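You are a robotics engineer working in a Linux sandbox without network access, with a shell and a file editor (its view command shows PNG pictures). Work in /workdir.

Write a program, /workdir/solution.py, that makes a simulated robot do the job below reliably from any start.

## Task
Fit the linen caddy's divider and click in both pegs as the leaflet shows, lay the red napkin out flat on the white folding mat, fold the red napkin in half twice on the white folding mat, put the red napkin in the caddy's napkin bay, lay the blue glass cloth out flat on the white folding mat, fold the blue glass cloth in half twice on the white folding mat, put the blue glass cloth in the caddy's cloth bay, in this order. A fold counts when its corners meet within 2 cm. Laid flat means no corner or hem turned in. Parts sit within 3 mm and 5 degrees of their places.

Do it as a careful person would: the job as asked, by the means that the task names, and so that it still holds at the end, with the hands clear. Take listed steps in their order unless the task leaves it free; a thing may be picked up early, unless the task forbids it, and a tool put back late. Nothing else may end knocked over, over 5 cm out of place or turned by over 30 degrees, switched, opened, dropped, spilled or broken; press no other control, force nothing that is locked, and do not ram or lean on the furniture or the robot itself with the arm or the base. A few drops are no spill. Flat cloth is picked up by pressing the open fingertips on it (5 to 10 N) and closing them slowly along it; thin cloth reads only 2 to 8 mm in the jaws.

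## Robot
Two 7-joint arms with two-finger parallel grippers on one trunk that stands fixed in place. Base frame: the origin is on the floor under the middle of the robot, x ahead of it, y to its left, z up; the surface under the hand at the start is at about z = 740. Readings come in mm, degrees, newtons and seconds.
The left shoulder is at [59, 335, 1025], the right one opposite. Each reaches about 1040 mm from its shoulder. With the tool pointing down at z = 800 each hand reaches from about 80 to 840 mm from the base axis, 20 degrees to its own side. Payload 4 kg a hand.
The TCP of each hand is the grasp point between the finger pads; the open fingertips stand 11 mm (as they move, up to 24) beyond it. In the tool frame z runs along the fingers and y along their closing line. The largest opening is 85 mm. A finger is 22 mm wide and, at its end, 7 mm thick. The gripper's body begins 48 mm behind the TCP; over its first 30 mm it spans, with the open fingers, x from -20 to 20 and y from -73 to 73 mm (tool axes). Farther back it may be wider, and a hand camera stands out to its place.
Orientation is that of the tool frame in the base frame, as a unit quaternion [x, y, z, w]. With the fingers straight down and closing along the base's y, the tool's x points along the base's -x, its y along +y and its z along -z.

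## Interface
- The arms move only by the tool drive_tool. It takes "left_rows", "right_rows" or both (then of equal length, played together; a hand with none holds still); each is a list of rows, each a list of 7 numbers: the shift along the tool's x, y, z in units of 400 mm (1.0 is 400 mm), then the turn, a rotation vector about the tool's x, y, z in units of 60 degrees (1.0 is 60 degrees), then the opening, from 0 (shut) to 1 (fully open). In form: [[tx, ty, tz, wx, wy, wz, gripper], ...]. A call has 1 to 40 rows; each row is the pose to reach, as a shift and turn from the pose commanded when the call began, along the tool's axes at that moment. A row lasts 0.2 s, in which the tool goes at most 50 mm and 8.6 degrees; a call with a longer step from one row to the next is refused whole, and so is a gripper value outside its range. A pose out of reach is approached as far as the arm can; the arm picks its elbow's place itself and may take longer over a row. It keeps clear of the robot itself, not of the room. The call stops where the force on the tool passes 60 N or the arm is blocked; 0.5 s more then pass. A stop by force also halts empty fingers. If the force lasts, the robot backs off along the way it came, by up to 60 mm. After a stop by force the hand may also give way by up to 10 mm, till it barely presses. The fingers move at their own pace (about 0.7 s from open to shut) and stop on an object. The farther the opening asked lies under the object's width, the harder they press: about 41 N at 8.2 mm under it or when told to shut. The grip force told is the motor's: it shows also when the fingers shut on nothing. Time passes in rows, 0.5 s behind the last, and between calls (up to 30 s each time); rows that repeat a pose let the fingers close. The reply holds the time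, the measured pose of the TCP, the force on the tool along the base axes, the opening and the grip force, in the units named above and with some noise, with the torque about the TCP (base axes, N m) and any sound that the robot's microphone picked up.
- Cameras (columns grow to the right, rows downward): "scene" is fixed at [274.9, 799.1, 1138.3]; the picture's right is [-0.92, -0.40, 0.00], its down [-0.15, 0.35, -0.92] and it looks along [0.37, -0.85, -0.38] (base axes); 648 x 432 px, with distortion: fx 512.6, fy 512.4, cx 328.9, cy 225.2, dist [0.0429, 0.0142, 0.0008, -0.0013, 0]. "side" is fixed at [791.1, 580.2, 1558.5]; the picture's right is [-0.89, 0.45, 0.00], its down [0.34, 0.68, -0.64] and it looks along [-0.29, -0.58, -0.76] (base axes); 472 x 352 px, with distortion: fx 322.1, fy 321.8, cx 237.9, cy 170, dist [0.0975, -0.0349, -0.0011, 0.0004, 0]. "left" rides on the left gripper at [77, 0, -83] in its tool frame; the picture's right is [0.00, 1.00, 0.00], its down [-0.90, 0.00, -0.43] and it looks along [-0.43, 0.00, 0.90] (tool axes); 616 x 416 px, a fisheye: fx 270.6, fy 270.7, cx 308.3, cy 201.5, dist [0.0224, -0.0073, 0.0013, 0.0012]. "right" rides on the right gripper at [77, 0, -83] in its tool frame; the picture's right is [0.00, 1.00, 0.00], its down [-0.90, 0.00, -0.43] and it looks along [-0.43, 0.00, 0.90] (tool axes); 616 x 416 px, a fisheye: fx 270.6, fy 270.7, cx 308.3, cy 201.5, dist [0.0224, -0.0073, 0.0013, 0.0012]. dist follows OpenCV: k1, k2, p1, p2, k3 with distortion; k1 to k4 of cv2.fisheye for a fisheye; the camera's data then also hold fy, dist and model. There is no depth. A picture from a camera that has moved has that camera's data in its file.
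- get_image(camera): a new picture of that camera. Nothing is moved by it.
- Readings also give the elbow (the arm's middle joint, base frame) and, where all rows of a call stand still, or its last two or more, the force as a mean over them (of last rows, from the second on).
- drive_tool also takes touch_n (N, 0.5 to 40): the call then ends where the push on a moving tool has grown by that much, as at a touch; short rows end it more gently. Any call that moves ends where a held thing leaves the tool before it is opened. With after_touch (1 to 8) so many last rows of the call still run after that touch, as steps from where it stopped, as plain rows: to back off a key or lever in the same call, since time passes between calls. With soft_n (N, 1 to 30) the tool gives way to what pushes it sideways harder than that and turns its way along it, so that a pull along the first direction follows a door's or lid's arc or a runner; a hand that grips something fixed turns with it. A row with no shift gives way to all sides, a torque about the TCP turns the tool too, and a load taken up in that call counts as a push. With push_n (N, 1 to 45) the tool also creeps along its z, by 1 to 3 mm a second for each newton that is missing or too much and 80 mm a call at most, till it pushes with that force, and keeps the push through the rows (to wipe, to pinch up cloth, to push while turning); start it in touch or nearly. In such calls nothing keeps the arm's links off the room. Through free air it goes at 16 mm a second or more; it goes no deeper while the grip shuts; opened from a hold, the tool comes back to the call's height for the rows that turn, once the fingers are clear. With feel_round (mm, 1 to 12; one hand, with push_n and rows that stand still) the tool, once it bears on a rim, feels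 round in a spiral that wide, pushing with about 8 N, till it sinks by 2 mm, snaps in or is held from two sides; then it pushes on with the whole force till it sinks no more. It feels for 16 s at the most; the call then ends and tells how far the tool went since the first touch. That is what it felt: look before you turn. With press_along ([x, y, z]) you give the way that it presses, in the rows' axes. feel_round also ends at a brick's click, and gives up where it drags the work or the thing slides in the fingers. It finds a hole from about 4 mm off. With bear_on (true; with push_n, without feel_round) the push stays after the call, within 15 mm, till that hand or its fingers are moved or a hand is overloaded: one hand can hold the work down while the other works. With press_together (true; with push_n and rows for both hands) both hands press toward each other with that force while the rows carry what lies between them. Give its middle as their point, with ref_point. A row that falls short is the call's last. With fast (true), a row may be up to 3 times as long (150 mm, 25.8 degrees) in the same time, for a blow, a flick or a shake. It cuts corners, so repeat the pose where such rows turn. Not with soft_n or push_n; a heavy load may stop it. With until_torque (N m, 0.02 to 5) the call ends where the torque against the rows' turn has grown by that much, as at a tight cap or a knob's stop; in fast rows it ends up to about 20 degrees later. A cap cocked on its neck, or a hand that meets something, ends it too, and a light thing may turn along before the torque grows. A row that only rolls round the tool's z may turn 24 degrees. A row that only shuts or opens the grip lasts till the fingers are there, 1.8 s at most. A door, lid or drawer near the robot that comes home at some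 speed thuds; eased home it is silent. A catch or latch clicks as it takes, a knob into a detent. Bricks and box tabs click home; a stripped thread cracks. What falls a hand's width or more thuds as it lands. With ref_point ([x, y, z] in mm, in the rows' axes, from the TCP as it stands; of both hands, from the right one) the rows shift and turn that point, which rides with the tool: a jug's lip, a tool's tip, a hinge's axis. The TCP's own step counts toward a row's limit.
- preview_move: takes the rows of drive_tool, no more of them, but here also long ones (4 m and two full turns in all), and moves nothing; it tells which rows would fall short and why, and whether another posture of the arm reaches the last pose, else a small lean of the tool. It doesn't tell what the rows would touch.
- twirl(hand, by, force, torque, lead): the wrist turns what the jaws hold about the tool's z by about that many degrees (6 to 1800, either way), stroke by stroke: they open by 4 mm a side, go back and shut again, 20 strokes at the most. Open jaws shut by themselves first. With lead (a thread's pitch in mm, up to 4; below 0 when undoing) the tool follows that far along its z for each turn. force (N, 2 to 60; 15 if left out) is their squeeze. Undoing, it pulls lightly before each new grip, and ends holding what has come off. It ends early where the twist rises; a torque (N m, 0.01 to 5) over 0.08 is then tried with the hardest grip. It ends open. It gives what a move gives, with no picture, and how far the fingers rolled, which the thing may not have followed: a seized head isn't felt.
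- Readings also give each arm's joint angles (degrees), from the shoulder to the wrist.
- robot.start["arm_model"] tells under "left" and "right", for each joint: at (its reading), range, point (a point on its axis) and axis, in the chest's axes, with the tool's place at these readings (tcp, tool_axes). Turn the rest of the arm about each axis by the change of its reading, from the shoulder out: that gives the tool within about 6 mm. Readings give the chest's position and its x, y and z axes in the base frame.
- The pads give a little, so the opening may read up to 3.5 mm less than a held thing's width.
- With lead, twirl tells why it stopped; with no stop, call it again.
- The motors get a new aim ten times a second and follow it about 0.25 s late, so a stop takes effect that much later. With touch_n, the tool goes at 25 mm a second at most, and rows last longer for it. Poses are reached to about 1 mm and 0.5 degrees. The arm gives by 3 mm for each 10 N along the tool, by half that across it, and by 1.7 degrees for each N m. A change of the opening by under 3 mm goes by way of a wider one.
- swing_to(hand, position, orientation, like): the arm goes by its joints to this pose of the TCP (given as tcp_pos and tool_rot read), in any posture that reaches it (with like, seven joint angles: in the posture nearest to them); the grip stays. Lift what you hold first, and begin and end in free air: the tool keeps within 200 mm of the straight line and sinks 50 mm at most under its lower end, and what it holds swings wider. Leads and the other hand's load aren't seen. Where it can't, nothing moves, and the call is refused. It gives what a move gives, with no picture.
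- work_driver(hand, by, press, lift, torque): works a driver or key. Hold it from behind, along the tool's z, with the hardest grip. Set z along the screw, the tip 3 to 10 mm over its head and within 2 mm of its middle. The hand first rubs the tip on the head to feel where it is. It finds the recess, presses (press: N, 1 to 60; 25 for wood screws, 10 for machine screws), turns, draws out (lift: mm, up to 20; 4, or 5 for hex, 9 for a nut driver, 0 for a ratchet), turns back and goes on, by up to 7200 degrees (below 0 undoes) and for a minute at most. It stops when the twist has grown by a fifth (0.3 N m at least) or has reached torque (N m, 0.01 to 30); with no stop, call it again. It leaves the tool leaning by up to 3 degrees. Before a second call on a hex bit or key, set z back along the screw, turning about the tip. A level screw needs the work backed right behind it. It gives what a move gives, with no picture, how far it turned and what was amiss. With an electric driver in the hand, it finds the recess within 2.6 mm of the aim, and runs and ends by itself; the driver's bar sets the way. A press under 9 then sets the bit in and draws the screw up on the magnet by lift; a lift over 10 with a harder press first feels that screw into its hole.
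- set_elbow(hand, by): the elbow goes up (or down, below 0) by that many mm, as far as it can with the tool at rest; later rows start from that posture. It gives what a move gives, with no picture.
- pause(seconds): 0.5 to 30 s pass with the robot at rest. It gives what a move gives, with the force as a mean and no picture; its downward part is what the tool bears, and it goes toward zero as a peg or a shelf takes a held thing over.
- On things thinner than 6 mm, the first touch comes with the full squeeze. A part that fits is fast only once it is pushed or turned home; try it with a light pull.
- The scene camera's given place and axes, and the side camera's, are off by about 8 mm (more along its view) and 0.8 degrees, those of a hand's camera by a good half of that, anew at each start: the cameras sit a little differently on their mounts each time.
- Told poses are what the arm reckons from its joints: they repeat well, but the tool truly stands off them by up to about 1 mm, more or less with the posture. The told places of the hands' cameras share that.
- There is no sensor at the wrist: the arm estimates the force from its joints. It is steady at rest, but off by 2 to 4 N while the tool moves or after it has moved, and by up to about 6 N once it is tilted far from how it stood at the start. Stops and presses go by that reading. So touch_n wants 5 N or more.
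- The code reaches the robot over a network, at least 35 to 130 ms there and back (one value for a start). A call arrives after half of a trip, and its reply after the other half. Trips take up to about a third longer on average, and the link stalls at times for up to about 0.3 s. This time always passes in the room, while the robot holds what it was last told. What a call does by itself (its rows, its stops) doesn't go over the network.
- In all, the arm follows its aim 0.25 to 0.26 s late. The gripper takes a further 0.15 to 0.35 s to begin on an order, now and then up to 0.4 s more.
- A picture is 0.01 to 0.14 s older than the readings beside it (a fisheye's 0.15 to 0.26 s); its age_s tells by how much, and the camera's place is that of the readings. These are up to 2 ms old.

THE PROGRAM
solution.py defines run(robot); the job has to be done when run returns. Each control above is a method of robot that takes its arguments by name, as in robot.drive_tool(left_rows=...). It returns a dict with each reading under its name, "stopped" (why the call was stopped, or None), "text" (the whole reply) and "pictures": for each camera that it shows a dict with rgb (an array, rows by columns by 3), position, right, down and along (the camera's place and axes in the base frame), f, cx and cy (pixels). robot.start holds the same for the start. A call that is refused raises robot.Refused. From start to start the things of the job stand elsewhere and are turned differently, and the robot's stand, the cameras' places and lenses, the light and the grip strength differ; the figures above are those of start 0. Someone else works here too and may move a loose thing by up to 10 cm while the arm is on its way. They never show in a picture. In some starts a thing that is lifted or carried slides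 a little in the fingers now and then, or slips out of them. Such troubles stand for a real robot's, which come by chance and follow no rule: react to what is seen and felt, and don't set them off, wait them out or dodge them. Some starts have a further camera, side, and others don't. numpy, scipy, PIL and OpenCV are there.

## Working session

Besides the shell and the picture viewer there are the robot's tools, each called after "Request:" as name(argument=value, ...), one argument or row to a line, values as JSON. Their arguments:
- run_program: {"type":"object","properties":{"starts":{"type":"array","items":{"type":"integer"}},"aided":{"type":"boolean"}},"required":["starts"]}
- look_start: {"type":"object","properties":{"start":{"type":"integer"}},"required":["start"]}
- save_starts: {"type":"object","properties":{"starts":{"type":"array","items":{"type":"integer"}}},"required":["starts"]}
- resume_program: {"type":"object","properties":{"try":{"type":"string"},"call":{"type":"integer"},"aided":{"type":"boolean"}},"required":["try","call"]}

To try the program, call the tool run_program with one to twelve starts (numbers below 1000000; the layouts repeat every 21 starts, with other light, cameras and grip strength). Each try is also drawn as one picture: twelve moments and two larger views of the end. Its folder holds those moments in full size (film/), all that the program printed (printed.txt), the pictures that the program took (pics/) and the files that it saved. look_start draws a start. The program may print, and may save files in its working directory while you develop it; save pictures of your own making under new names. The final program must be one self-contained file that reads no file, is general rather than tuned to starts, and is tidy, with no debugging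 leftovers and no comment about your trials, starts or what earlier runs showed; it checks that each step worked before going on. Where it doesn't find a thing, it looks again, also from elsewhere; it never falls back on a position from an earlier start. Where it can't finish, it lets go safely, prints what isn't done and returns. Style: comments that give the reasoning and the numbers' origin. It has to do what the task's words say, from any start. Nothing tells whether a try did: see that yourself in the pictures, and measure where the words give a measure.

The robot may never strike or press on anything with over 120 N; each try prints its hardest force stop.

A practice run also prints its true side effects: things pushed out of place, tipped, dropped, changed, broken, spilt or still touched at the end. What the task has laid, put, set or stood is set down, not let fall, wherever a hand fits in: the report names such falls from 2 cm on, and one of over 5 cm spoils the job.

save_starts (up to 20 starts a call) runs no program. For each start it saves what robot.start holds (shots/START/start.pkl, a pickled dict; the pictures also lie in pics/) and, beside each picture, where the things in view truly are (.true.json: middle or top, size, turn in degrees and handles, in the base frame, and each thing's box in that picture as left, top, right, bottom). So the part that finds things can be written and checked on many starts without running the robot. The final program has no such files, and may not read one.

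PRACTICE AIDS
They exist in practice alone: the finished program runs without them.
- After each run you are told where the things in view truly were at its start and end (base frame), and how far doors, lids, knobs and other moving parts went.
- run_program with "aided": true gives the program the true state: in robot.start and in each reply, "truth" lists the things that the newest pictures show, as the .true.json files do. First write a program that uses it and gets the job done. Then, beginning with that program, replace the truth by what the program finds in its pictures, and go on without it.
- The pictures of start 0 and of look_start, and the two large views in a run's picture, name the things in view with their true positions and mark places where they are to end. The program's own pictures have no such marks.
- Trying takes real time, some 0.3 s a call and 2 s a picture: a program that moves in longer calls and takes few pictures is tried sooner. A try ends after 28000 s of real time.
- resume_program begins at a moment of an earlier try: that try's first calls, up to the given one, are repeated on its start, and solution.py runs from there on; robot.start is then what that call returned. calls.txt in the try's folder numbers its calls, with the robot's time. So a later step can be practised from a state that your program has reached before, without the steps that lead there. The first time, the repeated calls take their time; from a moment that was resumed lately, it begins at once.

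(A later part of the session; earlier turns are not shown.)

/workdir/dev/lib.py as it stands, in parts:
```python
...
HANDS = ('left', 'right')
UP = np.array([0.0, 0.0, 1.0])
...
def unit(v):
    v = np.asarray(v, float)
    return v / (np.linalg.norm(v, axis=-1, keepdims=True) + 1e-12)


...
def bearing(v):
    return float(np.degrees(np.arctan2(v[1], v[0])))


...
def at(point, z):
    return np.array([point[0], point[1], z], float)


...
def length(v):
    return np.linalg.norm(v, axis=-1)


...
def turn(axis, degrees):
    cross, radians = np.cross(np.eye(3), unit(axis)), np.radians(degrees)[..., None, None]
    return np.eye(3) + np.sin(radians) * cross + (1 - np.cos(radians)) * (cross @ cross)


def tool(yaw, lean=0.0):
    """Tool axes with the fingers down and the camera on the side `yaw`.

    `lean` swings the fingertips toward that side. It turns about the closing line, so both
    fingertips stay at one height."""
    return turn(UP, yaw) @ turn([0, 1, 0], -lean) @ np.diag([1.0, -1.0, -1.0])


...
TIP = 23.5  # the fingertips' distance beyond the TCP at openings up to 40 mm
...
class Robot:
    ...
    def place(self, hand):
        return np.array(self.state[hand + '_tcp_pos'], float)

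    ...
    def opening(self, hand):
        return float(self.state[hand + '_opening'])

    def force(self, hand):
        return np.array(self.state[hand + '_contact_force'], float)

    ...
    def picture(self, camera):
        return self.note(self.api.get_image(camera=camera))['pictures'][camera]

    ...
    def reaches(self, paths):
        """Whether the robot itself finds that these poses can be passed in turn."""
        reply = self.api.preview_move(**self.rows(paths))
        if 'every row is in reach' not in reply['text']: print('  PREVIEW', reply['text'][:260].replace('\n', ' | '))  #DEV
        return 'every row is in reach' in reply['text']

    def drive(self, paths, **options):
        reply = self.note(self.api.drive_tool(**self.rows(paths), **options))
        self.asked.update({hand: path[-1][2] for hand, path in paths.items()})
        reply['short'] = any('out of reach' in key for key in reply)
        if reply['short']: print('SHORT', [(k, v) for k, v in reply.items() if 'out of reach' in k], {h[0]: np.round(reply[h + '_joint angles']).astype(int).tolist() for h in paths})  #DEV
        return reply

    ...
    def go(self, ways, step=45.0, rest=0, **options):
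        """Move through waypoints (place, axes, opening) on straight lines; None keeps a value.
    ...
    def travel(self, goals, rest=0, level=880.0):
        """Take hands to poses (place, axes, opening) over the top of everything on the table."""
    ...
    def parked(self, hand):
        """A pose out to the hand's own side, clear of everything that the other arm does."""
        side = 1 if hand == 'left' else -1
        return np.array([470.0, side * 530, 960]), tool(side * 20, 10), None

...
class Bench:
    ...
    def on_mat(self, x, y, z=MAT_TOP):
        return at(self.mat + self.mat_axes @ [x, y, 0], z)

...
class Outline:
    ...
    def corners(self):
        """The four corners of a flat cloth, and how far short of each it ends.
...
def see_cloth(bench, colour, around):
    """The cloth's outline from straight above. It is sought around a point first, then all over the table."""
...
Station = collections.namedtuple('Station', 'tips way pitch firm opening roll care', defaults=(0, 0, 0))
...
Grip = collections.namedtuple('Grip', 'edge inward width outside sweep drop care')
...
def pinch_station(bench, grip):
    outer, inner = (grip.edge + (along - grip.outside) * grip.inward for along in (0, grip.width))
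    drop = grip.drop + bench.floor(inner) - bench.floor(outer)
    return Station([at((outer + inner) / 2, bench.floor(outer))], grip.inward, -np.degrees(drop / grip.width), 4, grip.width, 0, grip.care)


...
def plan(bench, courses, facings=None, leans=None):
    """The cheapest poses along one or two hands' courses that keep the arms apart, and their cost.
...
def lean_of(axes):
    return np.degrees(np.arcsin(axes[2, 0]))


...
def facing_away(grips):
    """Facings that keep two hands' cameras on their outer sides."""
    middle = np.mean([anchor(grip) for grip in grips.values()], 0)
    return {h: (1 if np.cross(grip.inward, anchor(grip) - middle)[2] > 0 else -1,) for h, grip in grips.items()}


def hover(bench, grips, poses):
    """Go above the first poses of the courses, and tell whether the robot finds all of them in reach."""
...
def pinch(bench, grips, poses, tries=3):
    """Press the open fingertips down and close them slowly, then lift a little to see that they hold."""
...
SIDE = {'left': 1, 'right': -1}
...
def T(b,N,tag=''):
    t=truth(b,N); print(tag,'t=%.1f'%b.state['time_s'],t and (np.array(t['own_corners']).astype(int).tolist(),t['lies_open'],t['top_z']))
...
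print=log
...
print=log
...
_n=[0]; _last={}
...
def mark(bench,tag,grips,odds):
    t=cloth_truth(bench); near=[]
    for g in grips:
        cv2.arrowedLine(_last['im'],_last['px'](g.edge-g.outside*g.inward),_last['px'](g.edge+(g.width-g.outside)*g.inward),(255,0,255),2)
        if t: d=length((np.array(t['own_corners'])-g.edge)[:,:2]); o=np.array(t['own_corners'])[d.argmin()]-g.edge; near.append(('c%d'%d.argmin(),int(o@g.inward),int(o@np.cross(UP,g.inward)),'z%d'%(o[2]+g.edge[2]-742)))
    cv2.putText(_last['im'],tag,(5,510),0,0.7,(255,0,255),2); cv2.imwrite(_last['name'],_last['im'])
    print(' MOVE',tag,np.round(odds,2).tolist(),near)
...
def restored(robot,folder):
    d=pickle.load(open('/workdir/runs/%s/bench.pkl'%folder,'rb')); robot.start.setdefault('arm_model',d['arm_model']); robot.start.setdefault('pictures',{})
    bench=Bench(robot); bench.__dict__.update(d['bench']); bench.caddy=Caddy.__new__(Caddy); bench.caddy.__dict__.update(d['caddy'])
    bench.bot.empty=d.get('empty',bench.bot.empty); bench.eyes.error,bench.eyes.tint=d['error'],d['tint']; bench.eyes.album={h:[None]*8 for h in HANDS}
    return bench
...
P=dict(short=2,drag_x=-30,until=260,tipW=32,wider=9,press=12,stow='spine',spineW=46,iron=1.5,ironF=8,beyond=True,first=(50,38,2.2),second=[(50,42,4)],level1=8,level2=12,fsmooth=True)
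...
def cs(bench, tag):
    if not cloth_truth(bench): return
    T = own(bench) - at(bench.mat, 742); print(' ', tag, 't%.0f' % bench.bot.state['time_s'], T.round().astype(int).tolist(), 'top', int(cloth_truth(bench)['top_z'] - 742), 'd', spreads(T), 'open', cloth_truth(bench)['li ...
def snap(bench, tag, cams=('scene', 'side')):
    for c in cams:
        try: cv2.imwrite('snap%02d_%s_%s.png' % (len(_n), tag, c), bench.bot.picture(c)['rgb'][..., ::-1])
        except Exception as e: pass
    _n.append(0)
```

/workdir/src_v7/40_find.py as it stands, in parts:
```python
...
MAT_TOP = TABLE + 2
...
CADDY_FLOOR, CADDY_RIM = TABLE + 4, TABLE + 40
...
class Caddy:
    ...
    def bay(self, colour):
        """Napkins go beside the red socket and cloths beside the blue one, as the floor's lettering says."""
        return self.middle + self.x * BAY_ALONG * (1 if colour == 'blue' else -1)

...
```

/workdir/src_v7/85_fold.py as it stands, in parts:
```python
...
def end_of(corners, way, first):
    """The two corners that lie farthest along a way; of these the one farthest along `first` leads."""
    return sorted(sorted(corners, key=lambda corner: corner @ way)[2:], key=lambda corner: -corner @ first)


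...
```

```bash
cd /workdir; for d in runs/04[4-9]* runs/050*; do s=$(grep -E "^STOWED" $d/log.txt | tail -1 | cut -c1-200); [ -n "$s" ] && { echo "== $d $(head -8 $d/log.txt | grep -E "^(red|blue) " | cut -c1-120)"; grep -E "^TWICE" $d/log.txt | tail -1 | cut -c1-150; grep "pinched" $d/log.txt | tail -1 | cut -c1-170; echo $s; }; done; sed -n 95,170p src/85_fold.py
```

```text
== runs/044_start496 
TWICE t=275 sides [139, 133, 134, 179] SPREAD xy 17 3d 23 [[-5, 6], [9, -4], [1, -1], [-5, -1]] z [22, 9, 1, 15] top 46
  TRUTH pinched t=299 [[-149, 170, 40], [-128, 149, 37], [-137, 154, 1], [-148, 139, 15]] open 0.22 top 52 d [29, 37, 23, 39, 43, 31]
STOWED t=314 sides [114, 266, 110, 271] SPREAD xy 249 3d 249 [[-78, 81], [-57, 64], [8, -86], [127, -60]] z [7, 15, 4, 16] top 63 in bay [ -81. -191.] [127. 68.]
== runs/045_start552 red {'short': 3, 'drag_x': -30, 'until': 300, 'tipW': 27, 'tipdrop': 0.8, 'wider': 5, 'xcost': 0, 'stow': 'spine', 'seco
TWICE t=315 sides [161, 135, 168, 152] SPREAD xy 52 3d 53 [[-2, 5], [30, -1], [-22, 5], [-6, -10]] z [1, 14, 23, 1] top 25
  TRUTH pinched t=333 [[-140, 163, 1], [-107, 163, 13], [-163, 173, 14], [-143, 150, 0]] open 0.23 top 39 d [35, 56, 33, 13, 28, 40]
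STOWED t=351 sides [158, 118, 174, 137] SPREAD xy 51 3d 51 [[12, 0], [2, 23], [-18, -23], [4, -1]] z [2, 16, 16, 3] top 45 in bay [-95. -85.] [47. 94.]
== runs/045_start675 red {'short': 3, 'drag_x': -30, 'until': 300, 'tipW': 23, 'tipdrop': 0.8, 'wider': 5, 'xcost': 0, 'stow': 'loose', 'seco
TWICE t=353 sides [154, 142, 131, 172] SPREAD xy 69 3d 73 [[-24, 18], [-2, 13], [2, 0], [25, -31]] z [5, 1, 1, 27] top 27
  TRUTH pinched t=376 [[-160, 162, 24], [-141, 155, 16], [-133, 147, 17], [-109, 103, 48]] open 0.23 top 48 d [21, 11, 58, 81, 31, 68]
STOWED t=391 sides [152, 157, 121, 153] SPREAD xy 88 3d 94 [[32, 19], [12, -3], [6, -4], [-50, -11]] z [15, 12, 11, 47] top 47 in bay [-100. -74.] [81. 70.]
== runs/048_start1000 blue {'short': 10, 'back': 6, 'drag_x': 90, 'until': 330, 'tipW': 35, 'wider': 9, 'press': 14, 'xcost': 0, 'stow': 'spin
TWICE t=422 sides [165, 146, 143, 158] SPREAD xy 38 3d 38 [[-16, -11], [22, -4], [2, 5], [-8, 9]] z [3, 1, 18, 12] top 33
  TRUTH pinched t=446 [[-131, 140, 4], [-91, 139, 1], [-119, 155, 21], [-124, 160, 11]] open 0.23 top 46 d [40, 37, 12, 22, 25, 40]
STOWED t=461 sides [171, 143, 136, 148] SPREAD xy 30 3d 37 [[-3, 17], [2, -13], [-8, -6], [8, 3]] z [3, 8, 31, 25] top 46 in bay [-66. -68.] [103. 77.]
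== runs/048_start879 blue {'short': 10, 'back': 6, 'drag_x': 90, 'until': 330, 'tipW': 30, 'wider': 9, 'press': 14, 'xcost': 0, 'stow': 'spin
TWICE t=228 sides [153, 150, 156, 140] SPREAD xy 187 3d 187 [[96, -90], [-16, 36], [-48, 30], [-32, 26]] z [18, 13, 1, 1] top 38
  TRUTH pinched t=251 [[6, 69, 33], [-111, 184, 11], [-138, 174, 1], [-122, 167, 1]] open 0.21 top 50 d [166, 30, 17, 165, 181, 22]
STOWED t=268 sides [161, 163, 155, 123] SPREAD xy 180 3d 182 [[-76, -102], [29, 32], [31, 44], [17, 26]] z [25, 16, 3, 3] top 43 in bay [-69. -84.] [96. 75.]
== runs/048_start902 red {'short': 10, 'back': 6, 'drag_x': -30, 'until': 330, 'tipW': 35, 'wider': 9, 'press': 14, 'xcost': 0, 'stow': 'spin
TWICE t=258 sides [136, 152, 142, 168] SPREAD xy 94 3d 94 [[23, -58], [-14, 17], [-16, 7], [7, 35]] z [7, 0, 16, 2] top 28
  TRUTH pinched t=282 [[-98, 93, 9], [-132, 162, 0], [-131, 159, 21], [-109, 187, -1]] open 0.21 top 34 d [77, 21, 41, 95, 74, 33]
STOWED t=302 sides [146, 169, 158, 137] SPREAD xy 44 3d 44 [[-18, -8], [19, -16], [2, 0], [-4, 22]] z [3, 2, 15, 3] top 33 in bay [-95. -80.] [62. 81.]
== runs/049_start1010 red {'short': 2, 'drag_x': -30, 'until': 260, 'tipW': 32, 'wider': 9, 'press': 12, 'stow': 'spine', 'spineW': 46, 'iron'
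TWICE t=368 sides [168, 168, 145, 140] SPREAD xy 60 3d 60 [[-19, -12], [16, 16], [3, 28], [1, -32]] z [1, 10, 8, 7] top 39
  TRUTH pinched t=384 [[-141, -184, 0], [-114, -153, 11], [-121, -144, 5], [-117, -206, 7]] open 0.24 top 41 d [42, 12, 62, 33, 45, 53]
STOWED t=402 sides [152, 137, 140, 176] SPREAD xy 66 3d 67 [[-31, -22], [8, 25], [1, 29], [23, -33]] z [4, 14, 6, 21] top 39 in bay [-92. -80.] [73. 86.]
== runs/049_start1032 blue {'short': 2, 'drag_x': 90, 'until': 260, 'tipW': 32, 'wider': 9, 'press': 12, 'stow': 'spine', 'spineW': 46, 'iron'
TWICE t=283 sides [142, 167, 144, 140] SPREAD xy 17 3d 18 [[-6, -4], [5, -2], [-5, -1], [6, 8]] z [1, 6, 13, 8] top 34
  TRUTH pinched t=300 [[-113, -174, 1], [-102, -176, 5], [-114, -175, 13], [-103, -164, 8]] open 0.22 top 40 d [11, 14, 16, 15, 12, 12]
STOWED t=317 sides [173, 145, 159, 133] SPREAD xy 36 3d 39 [[-7, 8], [20, -12], [-7, -8], [-6, 12]] z [3, 22, 18, 14] top 44 in bay [-74. -97.] [71. 74.]
== runs/049_start1084 blue {'short': 2, 'drag_x': 90, 'until': 260, 'tipW': 32, 'wider': 9, 'press': 12, 'stow': 'spine', 'spineW': 46, 'iron'
TWICE t=285 sides [160, 152, 150, 127] SPREAD xy 53 3d 54 [[16, 15], [-32, -7], [7, -2], [8, -6]] z [9, 0, 1, 3] top 46
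  TRUTH pinched t=302 [[-128, 174, 6], [-175, 141, 1], [-136, 147, 1], [-135, 149, 1]] open 0.24 top 42 d [57, 39, 2, 26, 28, 40]
STOWED t=319 sides [147, 153, 161, 167] SPREAD xy 27 3d 31 [[14, 2], [-2, 15], [-11, -9], [-1, -9]] z [18, 15, 3, 12] top 30 in bay [-71. -79.] [93. 80.]
== runs/049_start1112 red {'short': 2, 'drag_x': -30, 'until': 260, 'tipW': 32, 'wider': 9, 'press': 12, 'stow': 'spine', 'spineW': 46, 'iron'
TWICE t=267 sides [226, 180, 242, 144] SPREAD xy 197 3d 197 [[-40, -123], [39, -12], [-1, 70], [2, 66]] z [0, 9, 3, 1] top 28
  TRUTH pinched t=290 [[-173, -68, 1], [-107, 53, 7], [-147, 136, 4], [-144, 132, 1]] open 0.31 top 39 d [138, 92, 5, 203, 206, 87]
STOWED t=307 sides [216, 137, 220, 128] SPREAD xy 191 3d 192 [[113, -28], [-56, 61], [-31, -30], [-26, -2]] z [7, 27, -1, 49] top 60 in bay [-135. -67.] [81. 94.]
== runs/049_start1131 blue {'short': 2, 'drag_x': 90, 'until': 260, 'tipW': 32, 'wider': 9, 'press': 12, 'stow': 'spine', 'spineW': 46, 'iron'
TWICE t=279 sides [158, 147, 161, 149] SPREAD xy 24 3d 24 [[-8, -4], [8, 11], [-2, 5], [2, -12]] z [8, 11, 3, 10] top 23
  TRUTH pinched t=297 [[-168, 125, 8], [-154, 143, 10], [-167, 129, 3], [-159, 117, 10]] open 0.23 top 43 d [22, 20, 16, 12, 6, 26]
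STOWED t=320 sides [152, 162, 157, 129] SPREAD xy 28 3d 32 [[-4, 8], [18, -1], [-4, 1], [-10, -8]] z [14, 10, 4, 25] top 37 in bay [-76. -79.] [83. 87.]
== runs/049_start1137 red {'short': 2, 'drag_x': -30, 'until': 260, 'tipW': 32, 'wider': 9, 'press': 12, 'stow': 'open', 'spineW': 46, 'iron':
TWICE t=306 sides [150, 142, 160, 152] SPREAD xy 19 3d 20 [[5, 6], [5, 1], [-3, 2], [-6, -10]] z [8, 2, 2, 4] top 38
  TRUTH pinched t=322 [[-125, 123, 50], [-114, 132, 23], [-132, 154, 12], [-139, 112, 43]] open 0.25 top 50 d [30, 30, 52, 19, 49, 37]
STOWED t=339 sides [167, 196, 180, 180] SPREAD xy 164 3d 165 [[1, 50], [8, 39], [10, -114], [-18, 26]] z [14, 2, 0, 6] top 61 in bay [ -85. -161.] [78. 65.]
== runs/049_start1163 blue {'short': 2, 'drag_x': 90, 'until': 260, 'tipW': 32, 'wider': 9, 'press': 12, 'stow': 'open', 'spineW': 46, 'iron':
TWICE t=425 sides [272, 178, 308, 134] SPREAD xy 228 3d 228 [[-158, -41], [64, 15], [46, 10], [48, 16]] z [-1, 13, 7, 1] top 34
  TRUTH pinched t=443 [[-47, -204, -1], [153, -141, 19], [153, -142, 10], [159, -142, 9]] open 0.36 top 30 d [211, 9, 6, 216, 210, 11]
STOWED t=460 sides [361, 150, 348, 158] SPREAD xy 331 3d 331 [[91, 51], [21, 161], [-19, -61], [-92, -150]] z [-1, 13, 11, 10] top 52 in bay [ -60. -260.] [140. 79.]
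== runs/049_start1189 red {'short': 2, 'drag_x': -30, 'until': 260, 'tipW': 32, 'wider': 9, 'press': 12, 'stow': 'open', 'spineW': 46, 'iron':
TWICE t=276 sides [176, 220, 151, 189] SPREAD xy 59 3d 62 [[-19, -1], [-14, 32], [13, -15], [19, -17]] z [12, 20, 1, 0] top 35
  TRUTH pinched t=296 [[-187, 136, 15], [-178, 165, 23], [-152, 123, 1], [-145, 121, 0]] open 0.29 top 37 d [31, 54, 7, 47, 39, 59]
STOWED t=313 sides [151, 266, 142, 268] SPREAD xy 237 3d 238 [[-30, 3], [16, 155], [8, -76], [6, -82]] z [4, 21, 1, 4] top 45 in bay [-121. -197.] [60. 74.]
== runs/049_start1224 red {'short': 2, 'drag_x': -30, 'until': 260, 'tipW': 32, 'wider': 9, 'press': 12, 'stow': 'open', 'spineW': 46, 'iron':
TWICE t=313 sides [150, 214, 151, 211] SPREAD xy 207 3d 207 [[-32, -146], [4, 58], [28, 48], [-1, 42]] z [1, 1, 3, 4] top 41
  TRUTH pinched t=331 [[105, -41, 1], [142, 142, 2], [164, 147, 3], [128, 135, 3]] open 0.28 top 38 d [187, 22, 37, 178, 198, 15]
STOWED t=346 sides [133, 192, 103, 184] SPREAD xy 156 3d 156 [[-62, -74], [21, -4], [36, 10], [5, 68]] z [13, 6, 3, 3] top 59 in bay [-95. -96.] [41. 94.]
== runs/050_start1262 red {'first': (18, 40, 2.2), 'fsmooth': False, 'stow': 'hem', 'stowW': 42}
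TWICE t=257 sides [148, 144, 149, 138] SPREAD xy 155 3d 155 L2-4 [[-13, 6], [31, 0], [-88, -100]] z [5, 2, 12, 13] top 24
  pinched [('l', 'W42', 'lean0', 2.0)]  l:c2[-22, 13, -9] l:c0[-23, -12, 10] l:c1[-28, 24, -14]
STOWED t=301 sides [239, 220, 251, 204] SPREAD xy 227 3d 228 L2-4 [[-122, 3], [-10, 201], [-199, 77]] z [22, 8, 14, 2] top 58 in bay [-135. -185.] [68. 82.]
== runs/050_start1284 blue {'first': (18, 40, 2.2), 'fsmooth': False, 'stow': 'hem', 'stowW': 62}
TWICE t=381 sides [160, 140, 156, 143] SPREAD xy 167 3d 169 L2-4 [[5, 13], [-5, 22], [-109, -109]] z [1, 12, 7, 32] top 32
  pinched [('l', 'W62', 'lean-7', 5.6)]  l:c2[-9, -13, -7] l:c1[-22, -5, -5] l:c0[-31, -11, -5]
STOWED t=424 sides [148, 163, 173, 162] SPREAD xy 175 3d 176 L2-4 [[3, 54], [-18, 50], [117, -61]] z [3, 3, 5, 27] top 39 in bay [-95. -67.] [79. 95.]
== runs/050_start1336 blue {'first': (28, 40, 2.2), 'fsmooth': False, 'stow': 'hem', 'stowW': 42}
TWICE t=376 sides [140, 157, 149, 163] SPREAD xy 36 3d 37 L2-4 [[-13, 34], [5, 14], [-6, 15]] z [1, 8, 14, 7] top 22
  pinched [('l', 'W42', 'lean0', 3.6)]  l:c0[2, 1, 9] l:c2[-5, -1, 10] l:c3[-7, 9, -15] l:c1[-16, 8, 7]
STOWED t=417 sides [153, 184, 144, 140] SPREAD xy 131 3d 131 L2-4 [[-57, 102], [-47, 122], [-52, 108]] z [3, 6, 17, 9] top 55 in bay [-75. -96.] [81. 82.]
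== runs/050_start1364 red {'first': (18, 40, 2.2), 'fsmooth': True, 'stow': 'hem', 'stowW': 62}
TWICE t=311 sides [153, 144, 143, 147] SPREAD xy 30 3d 32 L2-4 [[9, -15], [22, -20], [10, -3]] z [10, 11, 21, 22] top 30
  pinched [('l', 'W62', 'lean0', 3.5)]  l:c0[10, -1, -1] l:c1[4, -3, 12] l:c3[34, -8, 15] l:c2[20, -10, 34]
STOWED t=350 sides [153, 158, 147, 139] SPREAD xy 46 3d 46 L2-4 [[21, -19], [42, -19], [31, -2]] z [9, 5, 6, 19] top 37 in bay [-94. -69.] [77. 94.]
== runs/050_start1441 red {'first': (18, 40, 2.2), 'fsmooth': False, 'stow': 'diag', 'stowW': 56}
TWICE t=267 sides [146, 152, 150, 137] SPREAD xy 152 3d 155 L2-4 [[-6, -5], [-10, -3], [-123, -89]] z [1, 5, 29, 33] top 33
  pinched [('l', 'W56', 'lean3', 3.3)]  l:c1[0, -1, 2] l:c0[1, -1, 37] l:c2[-6, -39, -8]
STOWED t=310 sides [288, 137, 299, 138] SPREAD xy 259 3d 259 L2-4 [[165, 167], [187, 176], [39, -36]] z [-1, 3, 30, 18] top 51 in bay [-136. -169.] [91. 74.]
== runs/050_start1469 blue {'first': (18, 40, 2.2), 'fsmooth': False, 'stow': 'hem', 'stowW': 42}
TWICE t=372 sides [149, 145, 156, 137] SPREAD xy 46 3d 47 L2-4 [[24, 21], [45, 11], [25, 21]] z [1, 10, 8, 12] top 28
  pinched [('l', 'W42', 'lean0', 35.2)]  l:c1[14, 4, -11] l:c2[22, 14, -13] l:c0[19, 24, -14]
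STOWED t=448 sides [153, 154, 152, 137] SPREAD xy 50 3d 50 L2-4 [[19, 27], [14, 48], [22, 38]] z [1, 4, 4, 4] top 21 in bay [-123. -263.] [ 38. -111.]
== runs/050_start1476 red {'first': (28, 40, 2.2), 'fsmooth': False, 'stow': 'hem', 'stowW': 62}
TWICE t=334 sides [137, 147, 155, 148] SPREAD xy 201 3d 201 L2-4 [[-14, -10], [8, 2], [-134, -140]] z [10, 1, 19, 14] top 29
  pinched [('l', 'W62', 'lean-4', 8.4)]  l:c1[3, 1, 3] l:c2[-13, 0, 7] l:c0[-23, 19, 17]
STOWED t=371 sides [153, 109, 154, 140] SPREAD xy 208 3d 209 L2-4 [[-5, -18], [-21, 23], [101, -146]] z [7, 3, 3, 15] top 33 in bay [-70. -94.] [69. 82.]
== runs/050_start1504 blue {'first': (28, 40, 2.2), 'fsmooth': False, 'stow': 'diag', 'stowW': 56}
TWICE t=260 sides [137, 149, 152, 157] SPREAD xy 29 3d 29 L2-4 [[-5, 16], [17, -3], [-4, 12]] z [1, 1, 2, 14] top 29
  pinched [('l', 'W56', 'lean-20', 2.8)]  l:c1[-4, 0, -5] l:c3[13, 11, -10] l:c2[16, 9, 17] l:c0[16, -4, 40]
STOWED t=301 sides [143, 261, 140, 264] SPREAD xy 251 3d 252 L2-4 [[20, -21], [-86, 207], [-109, 193]] z [9, 4, 3, 35] top 57 in bay [ -99. -176.] [53. 94.]
def fold(bench, options):
    """Carry out the cheapest option of fold_options(). Returns its way."""
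    bot = bench.bot
    print('  fold options', [(np.round(o[0]).item(), ''.join(h[0] for h in o[1]), round(bearing(o[4]))) for o in sorted(options, key=lambda o: o[0])[:4]])  #DEV
    _, grips, poses, courses, way = first_in_reach(bench, options)
    mark(bench, 'fold', list(grips.values()), [g.sweep for g in grips.values()])  #DEV
    layers(bench, grips, way)  #DEV
    pinch(bench, grips, poses)
    jaw_pictures(bench, list(grips)[:1], 'fold')  #DEV
    bot.go({h: poses[h][1:] for h in grips}, step=25, rest=1)
    print('  over pitch %s lean %s' % ([round(np.degrees(np.arcsin(-bot.axes(h)[:, 2] @ courses[h][-1].way))) for h in grips], [round(lean_of(bot.axes(h))) for h in grips]), in_jaws(bench, grips))  #DEV
    lay_hem(bench, {h: course[-1].way for h, course in courses.items()})
    return way


def stow(bench, colour, outline, first, second):
    """Take the packet by its four corners, which keeps them together, and draw it over a wall into its bay."""
    bot, caddy, options = bench.bot, bench.caddy, []
    for grip, quarter in itertools.product(packet_grips(bench, outline, first, second), range(4)):
        offset = at(grip.edge + HEM * grip.inward - outline.middle, 0)
        outward = unit(offset)
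        hang = length(outline.rim - anchor(grip)).max() + 10
        closing = heading(bearing(caddy.x) + 90 * quarter + 45 * (P['stow'] == 'diag'))
        swing = wrap(bearing(closing) - bearing(grip.inward))
        way = turn(UP, swing) @ outward
        # The packet goes toward the wall behind it, which leaves the fingers room to turn the hems down.
        end = caddy.bay(colour) + turn(UP, swing) @ offset + 10 * closing
        course = [Station([end - back * way + rise * UP], closing, 0, 0.2) for back, rise in (
            (hang - 5, hang + 65), (hang - 10, hang + 10), (hang - 60, hang - 40), (70, 75), (25, 30))]
        course.append(Station([end + P['level2'] * UP, end + P['level2'] * UP - 15 * closing], closing, 8, 0.5, 14))
        lift = [pinch_station(bench, grip)] + [Station([at(anchor(grip) - back * outward, MAT_TOP + rise)], grip.inward, 0, 0.2)
                                               for back, rise in ((20, 80), (90, hang + 75))]
        lift.append(Station([(lift[-1].tips[0] + course[0].tips[0]) / 2], turn(UP, swing / 2) @ grip.inward, 0, 0.1))
        cost, poses = plan(bench, {'left': lift + course})
        # Behind the bay there should be plain walls, not the divider or a peg.
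        cost += 15 * max(0, -way @ caddy.y) + 15 * max(0, way @ unit(caddy.bay(colour) - caddy.middle)) + 0.03 * abs(swing)
        options.append((cost + 30 * (grip.sweep < grip.width), {'left': grip}, poses, -closing))
    print('  stow options', [(np.round(o[0]).item(), round(bearing(o[1]['left'].inward)), round(bearing(o[3]))) for o in sorted(options, key=lambda o: o[0])[:4]])  #DEV
    _, grips, poses, way = first_in_reach(bench, options)
    mark(bench, 'stow', list(grips.values()), [g.sweep for g in grips.values()])  #DEV
    pinch(bench, grips, poses)
    jaw_pictures(bench, ['left'], 'stow')  #DEV
    bot.go({'left': poses['left'][1:5]}, step=25, rest=2)
    print('  above', in_jaws(bench, grips), bot.opening('left'))  #DEV
    bot.go({'left': poses['left'][5:]}, step=18, rest=1)
    print('  down', in_jaws(bench, grips))  #DEV
    lay_hem(bench, {'left': way})


def do_cloth(bench, colour, outline=None):
    bench.colour = colour  #DEV
    outline = outline or lay_flat(bench, colour, bench.on_mat(0, -350))
    checkpoint(bench, 'flat')  #DEV
    first = fold(bench, first_folds(bench, outline))
    outline = see_cloth(bench, colour, bench.mat)
    report(bench, 'ONCE', outline)  #DEV
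    if P['fsmooth']:
        corners = outline.corners()[0]
        ends = end_of(corners, first, np.cross(UP, first))
        ways = [unit(unit(a - b) + first) for a, b in (ends, ends[::-1])]
        smooth(bench, [(corner - 62 * way, way) for corner, way in zip(ends, ways)], 3)
        outline = see_cloth(bench, colour, bench.mat)
        report(bench, 'ONCE', outline)  #DEV
    for k, corner in enumerate(end_of(outline.corners()[0], first, np.cross(UP, first))): close_up(bench, corner, 'once%d' % k)  #DEV
    second = fold(bench, second_folds(bench, outline, first))
    outline = see_cloth(bench, colour, outline.middle)
    report(bench, 'TWICE', outline)  #DEV
    if P['fsmooth']:
        way = unit(first + second)
        smooth(bench, [(end_of(outline.corners()[0], second, first)[0] - 62 * way, way)], 5)
        outline = see_cloth(bench, colour, outline.middle)
        report(bench, 'TWICE', outline)  #DEV
    close_up(bench, end_of(outline.corners()[0], second, first)[0], 'twice')  #DEV
    stow(bench, colour, outline, first, second)
    outline = see_cloth(bench, colour, bench.caddy.bay(colour))
    report(bench, 'STOWED', outline)  #DEV
```

```bash
cd /workdir; python3 dev/sheet.py 420 4 '052*/snap_hang_scene.png' '052*/snap_halfU_scene.png' '052*/snap_U_scene.png' '052*/snap_down2_scene.png' '053*/snap_hang_scene.png' '053*/snap_halfU_scene.png' '053*/snap_U_scene.png' '053*/snap_down2_scene.png'; cat dev/sheet.py
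```

```text
import sys,glob,cv2,numpy as np,os
fs=[f for a in sys.argv[3:] for f in sorted(glob.glob('/workdir/runs/'+a),key=os.path.getmtime)]
H=int(sys.argv[1]); n=int(sys.argv[2]); ims=[]
for f in fs:
    im=cv2.imread(f); 
    if 'snap' in f and 'scene' in f: im=im[100:400,130:530]
    im=cv2.resize(im,(int(im.shape[1]*H/im.shape[0]),H)); cv2.putText(im,os.path.basename(f)[:-4],(3,H-5),0,0.5,(0,255,255),1); ims.append(im)
rows=[np.hstack(ims[k:k+n]) for k in range(0,len(ims),n)]; W=max(r.shape[1] for r in rows)
cv2.imwrite('/workdir/view/a.png',np.vstack([np.pad(r,((0,0),(0,W-r.shape[1]),(0,0))) for r in rows]))
```

View /workdir/view/a.png

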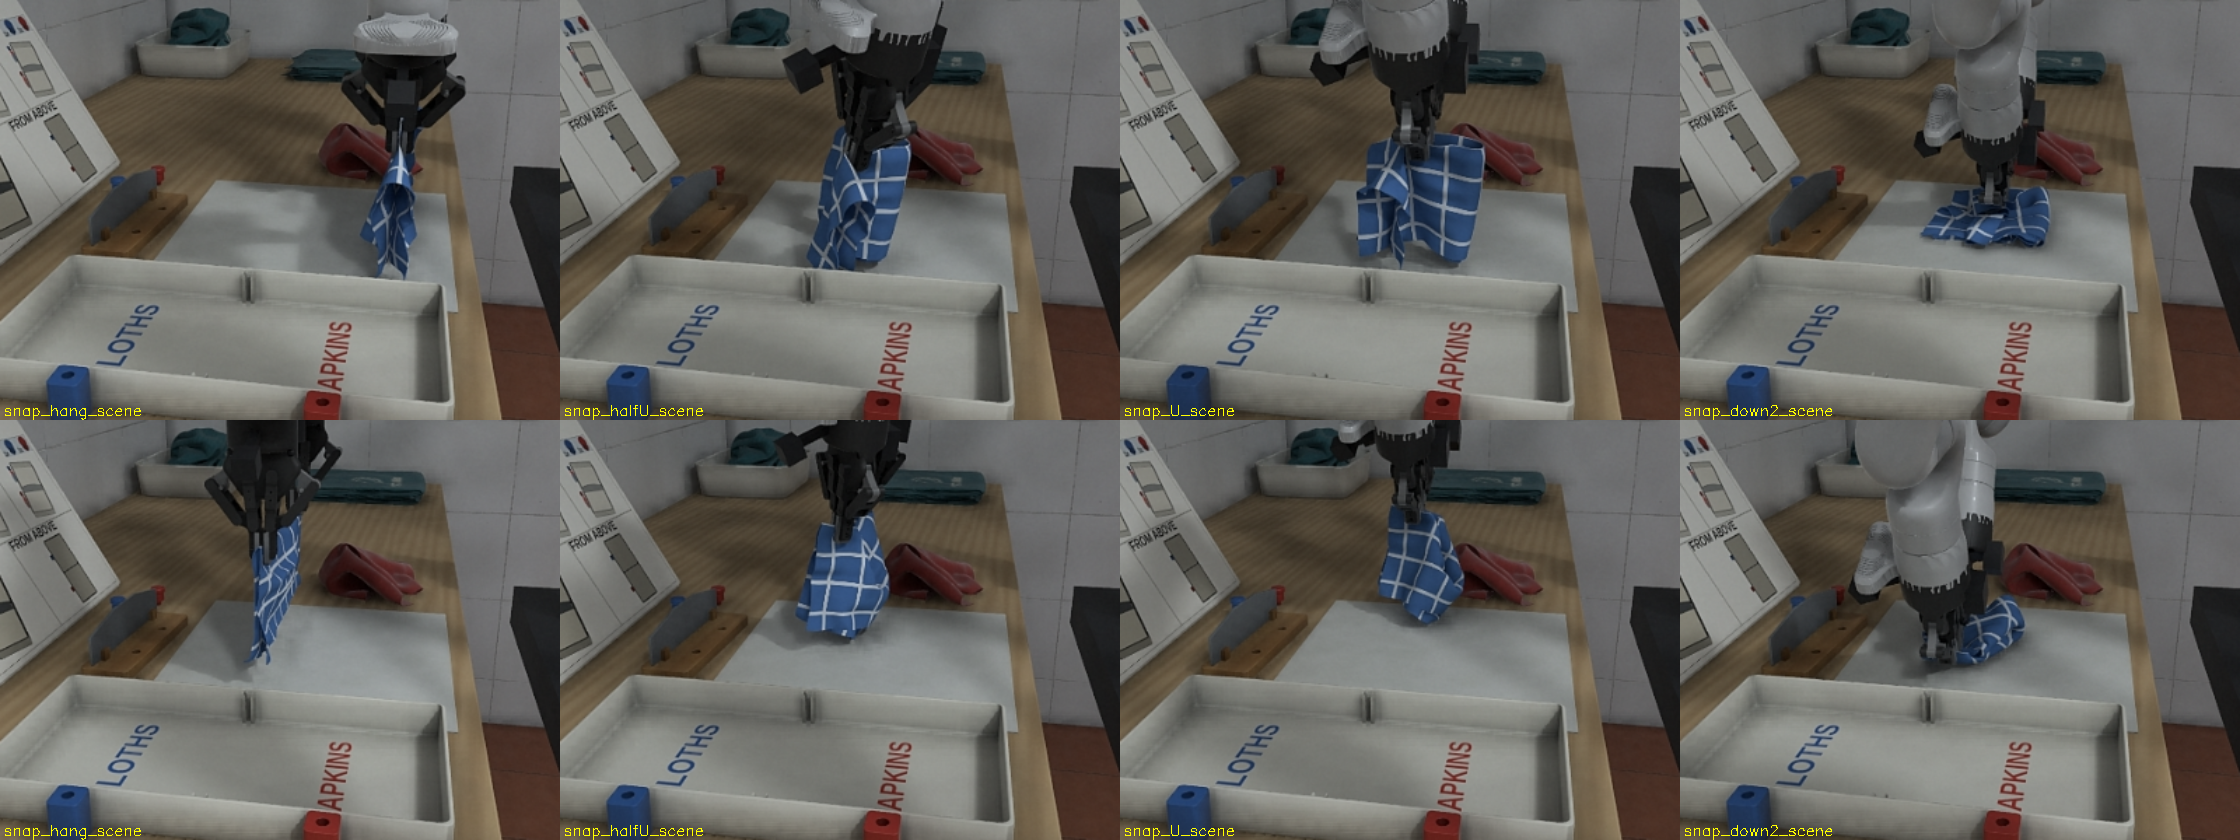

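```bash
cd /workdir
sed -n 1,40p src/85_fold.py | grep -n "def " ; grep -n "def end_of" -A6 src/85_fold.py; grep -n "class Caddy" -A48 src/40_find.py
cat > dev/f2.py <<'E'
def tuck(point, way, width=54):
    return Grip(at(point, MAT_TOP) - width / 2 * way, way, width, 0, width / 2, 0, 0.02)
def let_go(bench, hands, opening=20):
    bot = bench.bot
    bot.drive({h: [(bot.place(h) - back * bot.axes(h)[:, 2], bot.axes(h), opening) for back in (0, 0.3, 0, 0.3, 4, 12, 24, 40)] for h in hands})
def held(tips, camera, pitch_way=None, pitch=0, lean=0, opening=None):
    axes = tool(bearing(camera), lean)
    if pitch: axes = turn(np.cross(UP, pitch_way), pitch) @ axes
    return tips - TIP * axes[:, 2], axes, opening
def unshear(bench, outline):
    bot = bench.bot; corners = outline.corners()[0]
    d = [length(corners[k] - corners[k + 2]) for k in (0, 1)]; k = int(np.argmin(d)); print('diagonals', np.round(d))
    a, b = sorted((corners[k], corners[k + 2]), key=lambda c: -c[1]); out = {'left': unit(a - b), 'right': unit(b - a)}
    pins = {'left': a - 65 * out['left'], 'right': b - 65 * out['right']}
    cost, poses = plan(bench, {h: [Station([at(pins[h] + s * out[h], MAT_TOP + 1.5) for s in (0, 30)], out[h], 0, 4, 8, 0, 0.03)] for h in HANDS}); print('cost', cost)
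    bot.travel({h: (poses[h][0][0] + 30 * UP, poses[h][0][1], 8) for h in HANDS}, level=830)
    bot.go({h: [(poses[h][0][0] + 4 * UP, None, None)] for h in HANDS}, step=25, rest=1)
    bot.drive({h: [(poses[h][0][0] + (4 - 0.3 * (k % 2)) * UP + s * out[h], poses[h][0][1], 8) for k, s in enumerate(np.r_[0, 0, 0, np.linspace(0, P['pull'], 8), P['pull']])] for h in HANDS}, push_n=P['pullF'])
    cs(bench, 'pulled'); print([bot.force(h) for h in HANDS])
    bot.go({h: [(bot.place(h) + 30 * UP, None, None)] for h in HANDS}, step=25); cs(bench, 'unsheared')
def u_fold(bench, colour, outline):
    bot = bench.bot; x, y = bench.mat_axes.T[:2]; corners = outline.corners()[0]
    back, front = (end_of(corners, s * x, y) for s in (-1, 1))
    mids = [(a + b) / 2 for a, b in zip(back, front)]; line = unit(mids[0] - mids[1]); way = np.cross(line, UP)
    half = (length(front[0] - back[0]) + length(front[1] - back[1])) / 4 + 4; L = length(mids[0] - mids[1]) + 8; c = np.mean(mids, 0); q = L / 2 - P['hold']; hang = half - 22
    top = lambda z, a=0, b=0: bench.on_mat(a, b, MAT_TOP + z)
    for inset in [P['pre']] * bool(P['pre']) + [P['hold']]:
        grips = {h: tuck(c + SIDE[h] * (L / 2 - inset) * line, way, 54 if inset == (P['pre'] or P['hold']) else P['W2']) for h in HANDS}
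        cost, poses = plan(bench, {h: [pinch_station(bench, g)] for h, g in grips.items()}, facing_away(grips)); print('cost', cost)
        if inset == (P['pre'] or P['hold']):
            hover(bench, grips, poses); mark(bench, 'fold', list(grips.values()), [0]); pinch(bench, grips, poses)
        else:
            bot.go({h: [(poses[h][0][0] + z * UP, poses[h][0][1], P['W2']) for z in (45, 20, P['z2'])] for h in HANDS}, step=20, rest=1); cs(bench, 'astride')
            bot.drive({h: [(poses[h][0][0] + (P['z2'] + 0.3 * (k % 2)) * UP, poses[h][0][1], P['W2'] * (1 - s)) for k, s in enumerate(np.r_[np.linspace(0, 1, 6), 1, 1, 1])] for h in HANDS}); print([bot.opening(h) for h in HANDS])
        cs(bench, 'pinched')
        if inset != P['hold']:
            bot.go({h: [(poses[h][0][0] + 4 * UP, None, None)] for h in HANDS}); let_go(bench, HANDS, 16); cs(bench, 'creased'); SNAP and snap(bench, 'creased', ('scene',))
    lean = {h: lean_of(bot.axes(h)) for h in HANDS}
    straight = lambda z, a, b=0, pitch=0: {h: held(top(z, a, b + SIDE[h] * q), SIDE[h] * y, x, pitch, lean[h] + P['lean1']) for h in HANDS}
    def play(path, step, rest): bot.go({h: [p[h] for p in path] for h in HANDS}, step=step, rest=rest)
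    X0, Y0, end, g, pitch = 30, -130, 40, P['g'], 30
    a0 = (c - bench.mat) @ x; b0 = (c - bench.mat) @ y
    play([straight(60, a0, b0), straight(hang + 15, a0, b0)], 30, 1)
    if P['lay1']:
        play([straight(hang + 15, -115), straight(hang - 3, -90), straight(hang - 30, -45), straight(45, 8), straight(10, 53)], 25, 2); cs(bench, 'once')
        play([straight(70, 35), straight(hang + 15, 0, -20)], 30, 0)
    play([straight(hang + 25, X0, -40)], 30, 2); cs(bench, 'hanging'); SNAP and snap(bench, 'hang', ('scene',))
    def U(phi, centre):
        cph, sph = np.cos(np.radians(phi)), np.sin(np.radians(phi))
        return {h: held(centre + SIDE[h] * (q * cph * (1 - 0.08 * sph) + g / 2 * sph) * y, SIDE[h] * y * cph + x * sph, -x * cph + SIDE[h] * y * sph, pitch * np.clip((phi - 30) / 45, 0, 1), lean[h] * (1 - phi / 90) + P['lean1'] + (P['lean2'] - P['lean1']) * phi / 90) for h in HANDS}
    path = [U(phi, top(hang + 25, X0, -40 + (Y0 + 40) * phi / 90)) for phi in range(10, 91, 10)]
    print(bot.reaches({h: [p[h] for p in path] for h in HANDS}))
    play(path, 20, 4); cs(bench, 'U'); SNAP and snap(bench, 'U')
    br = P['brush']
    play([U(90, top(z, X0 + br * s, b)) for z, b, s in ((hang + 20, Y0, 1), (hang - 3, Y0 + 30, 0.6), (hang - 25, Y0 + 85, 0.1), (50, end - 45, 0), (10, end, 0))], 20, 2); cs(bench, 'down'); SNAP and snap(bench, 'down', ('scene',))
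    tips = (bot.tips('left') + bot.tips('right')) / 2
    bot.drive({h: [(bot.place(h) - back * bot.axes(h)[:, 2] + SIDE[h] * min(2 + back / 2, 5) * y, bot.axes(h), min(10 + back, 18)) for back in (0, 0.3, 0, 0.3, 4, 10, 18, 30, 55)] for h in HANDS}); cs(bench, 'TWICE1')
    bot.travel({'right': bot.parked('right')}); SNAP and snap(bench, 'twice1')
    return tips, hang
def regrip(bench, tips, opening, z, pitch=0):
    bot = bench.bot; x, y = bench.mat_axes.T[:2]
    p, r, _ = held(at(tips, MAT_TOP + z), x, y, pitch)
    bot.go({'left': [(p - 60 * r[:, 2], r, opening), (p - 30 * r[:, 2], r, opening)]}, rest=1)
    if SNAP: cv2.imwrite('snap%02d_over_left.png' % len(_n), bot.picture('left')['rgb'][..., ::-1]); _n.append(0)
    bot.go({'left': [(p, r, opening)]}, step=15, rest=1)
    bot.drive({'left': [(p + 0.3 * (k % 2) * UP, r, opening * (1 - s)) for k, s in enumerate(np.r_[np.linspace(0, 1, 3 + int(opening / 8)), 1, 1, 1])]}); cs(bench, 'regripped %.1f' % bot.opening('left'))
def one_hand_lay(bench, end, hang, level, tag):
    bot = bench.bot; x, y = bench.mat_axes.T[:2]; start = bot.tips('left'); br = P['brush']; z0 = end[2]
    pose = lambda p, z, pitch=0: held(at(p, z), x, y, pitch, P['lean3'])
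    bot.go({'left': [pose(start - 12 * y, MAT_TOP + 70), pose(start - 50 * y, MAT_TOP + hang + level)]}, step=25, rest=1)
    bot.go({'left': [pose(end - P['run'] * y + br * x, MAT_TOP + hang + level)]}, step=30, rest=4); cs(bench, 'hanging'); SNAP and snap(bench, 'hang_' + tag, ('scene',))
    bot.go({'left': [pose(end - (P['run'] - 10) * y + 0.8 * br * x, z0 + hang + 15), pose(end - (P['run'] - 30) * y + 0.6 * br * x, z0 + hang - 3), pose(end - 85 * y + 0.1 * br * x, z0 + hang - 30, 10), pose(end - 40 * y, z0 + 55, 20), pose(end, z0 + 12, 30)]}, step=20, rest=2); cs(bench, 'down')
    tips = bot.tips('left'); let_go(bench, ['left'], 22); cs(bench, tag); SNAP and snap(bench, tag)
    return tips
def rest_of(bench, colour, outline):
    x, y = bench.mat_axes.T[:2]
    tips, hang = u_fold(bench, colour, outline)
    regrip(bench, tips, P['W3'], P['z3'])
    P['run'] = 170; tips = one_hand_lay(bench, bench.on_mat(30, 40), hang, 30, 'TWICE2')
    if P['look']: see_cloth(bench, colour, bench.mat); bench.bot.travel({'right': bench.bot.parked('right')})
    regrip(bench, tips, 28, 12, 30)
    P['run'] = 140; one_hand_lay(bench, at(bench.caddy.bay(colour) + 52 * y + (75 - P['hold']) * x, CADDY_FLOOR), hang, 70, 'STOWED')
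    see_cloth(bench, colour, bench.caddy.bay(colour)); cs(bench, 'END')
SNAP = True
P.update(pull=18, pullF=10, hold=62, pre=24, W2=36, z2=5, lean1=0, lean2=0, lean3=0, lay1=False, g=20, brush=25, W3=56, z3=15, look=True)
E
cat dev/f2.py > dev/e49.py; cat >> dev/e49.py <<'E'
def run(robot):
    bench = restored(robot, '050_start1504'); bench.colour = 'blue'
    outline = see_cloth(bench, 'blue', bench.mat); cs(bench, 'flat')
    unshear(bench, outline); outline = see_cloth(bench, 'blue', bench.mat)
    rest_of(bench, 'blue', outline)
E
dev/mk.sh dev/e49.py
```

```text
8:def hem_grip(bench, outline, corner, beside, along, width, drop):
20:def folding_course(bench, grip, moved, goals, level):
35:def end_of(corners, way, first):
40:def halved(outline, way):
35:def end_of(corners, way, first):
36-    """The two corners that lie farthest along a way; of these the one farthest along `first` leads."""
37-    return sorted(sorted(corners, key=lambda corner: corner @ way)[2:], key=lambda corner: -corner @ first)
38-
39-
40-def halved(outline, way):
41-    """The outline that a fold along this way should leave."""
107:class Caddy:
108-    """The caddy's frame, from its red and blue socket. x runs from red to blue, y toward the sockets."""
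109-
110-    def __init__(self, red, blue):
111-        self.x = unit(at(blue - red, 0))
112-        self.y = np.cross(UP, self.x)
113-        self.middle = at((red + blue) / 2 - SOCKET_ASIDE * self.y, CADDY_FLOOR)
114-
115-    def socket(self, colour):
116-        return at(self.middle + SOCKET_ASIDE * self.y + self.x * SOCKET_ALONG * (1 if colour == 'blue' else -1), CADDY_RIM)
117-
118-    def bay(self, colour):
119-        """Napkins go beside the red socket and cloths beside the blue one, as the floor's lettering says."""
120-        return self.middle + self.x * BAY_ALONG * (1 if colour == 'blue' else -1)
121-
122-    def local(self, points):
123-        return (np.asarray(points) - self.middle) @ np.array([self.x, self.y, UP]).T
124-
125-    def obstacles(self):
126-        corners = [self.middle + 194.5 * a * self.x + 97.5 * b * self.y for a, b in ((-1, -1), (1, -1), (1, 1), (-1, 1))]
127-        return [(corners[k - 1], corners[k], 2, CADDY_RIM) for k in range(4)] + [
128-            (self.middle - 94 * self.y, self.middle + 94 * self.y, 3, CADDY_FLOOR + 50)] + [
129-            (self.socket(colour), self.socket(colour), 15, CADDY_RIM + 20) for colour in ('red', 'blue')]
130-
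131-
132-def find_caddy(pictures, centre, half, pegged=()):
133-    """The best red and blue pair at the sockets' spacing. Open sockets show a hole, pegged ones a cap."""
134-    pairs = []
135-    for cam in pictures:
136-        found = [spots(cam, colour, centre, half, *((CADDY_RIM + 12, 11, False) if colour in pegged else (CADDY_RIM, 4.5, True)))
137-                 for colour in ('red', 'blue')]
138-        for (one, red), (other, blue) in itertools.product(*found):
139-            miss = abs(np.linalg.norm((blue - red)[:2]) - 2 * SOCKET_ALONG)
140-            if miss < (12 if pegged else 6):
141-                pairs.append((min(one, other) - miss / 50, red, blue))
142-    if not pairs:
143-        return None
144-    score, red, blue = max(pairs, key=lambda pair: pair[0])
145-    print('sockets', round(score, 2), red.round(1), blue.round(1), len(pairs))  #DEV
146-    return Caddy(red, blue)
147-
148-
149-def find_divider(pictures, centre, half):
150-    """The divider standing on its holder, somewhere around a point."""
151-    steps = np.arange(-half, half + 1, 7)
152-    seeds = grid(centre[0] + steps, centre[1] + steps, HOLDER_TOP + 25, np.arange(58, 123, 8), 0, 0)
153-    pose, score = fitted(DIVIDER_SHAPE, pictures, 'grey', seeds, (5, 5, 0, 4, 0, 0), keep=4)
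154-    print('divider', pose.round(1), round(score, 2))  #DEV
155-    return pose if score > 0.3 else None
```

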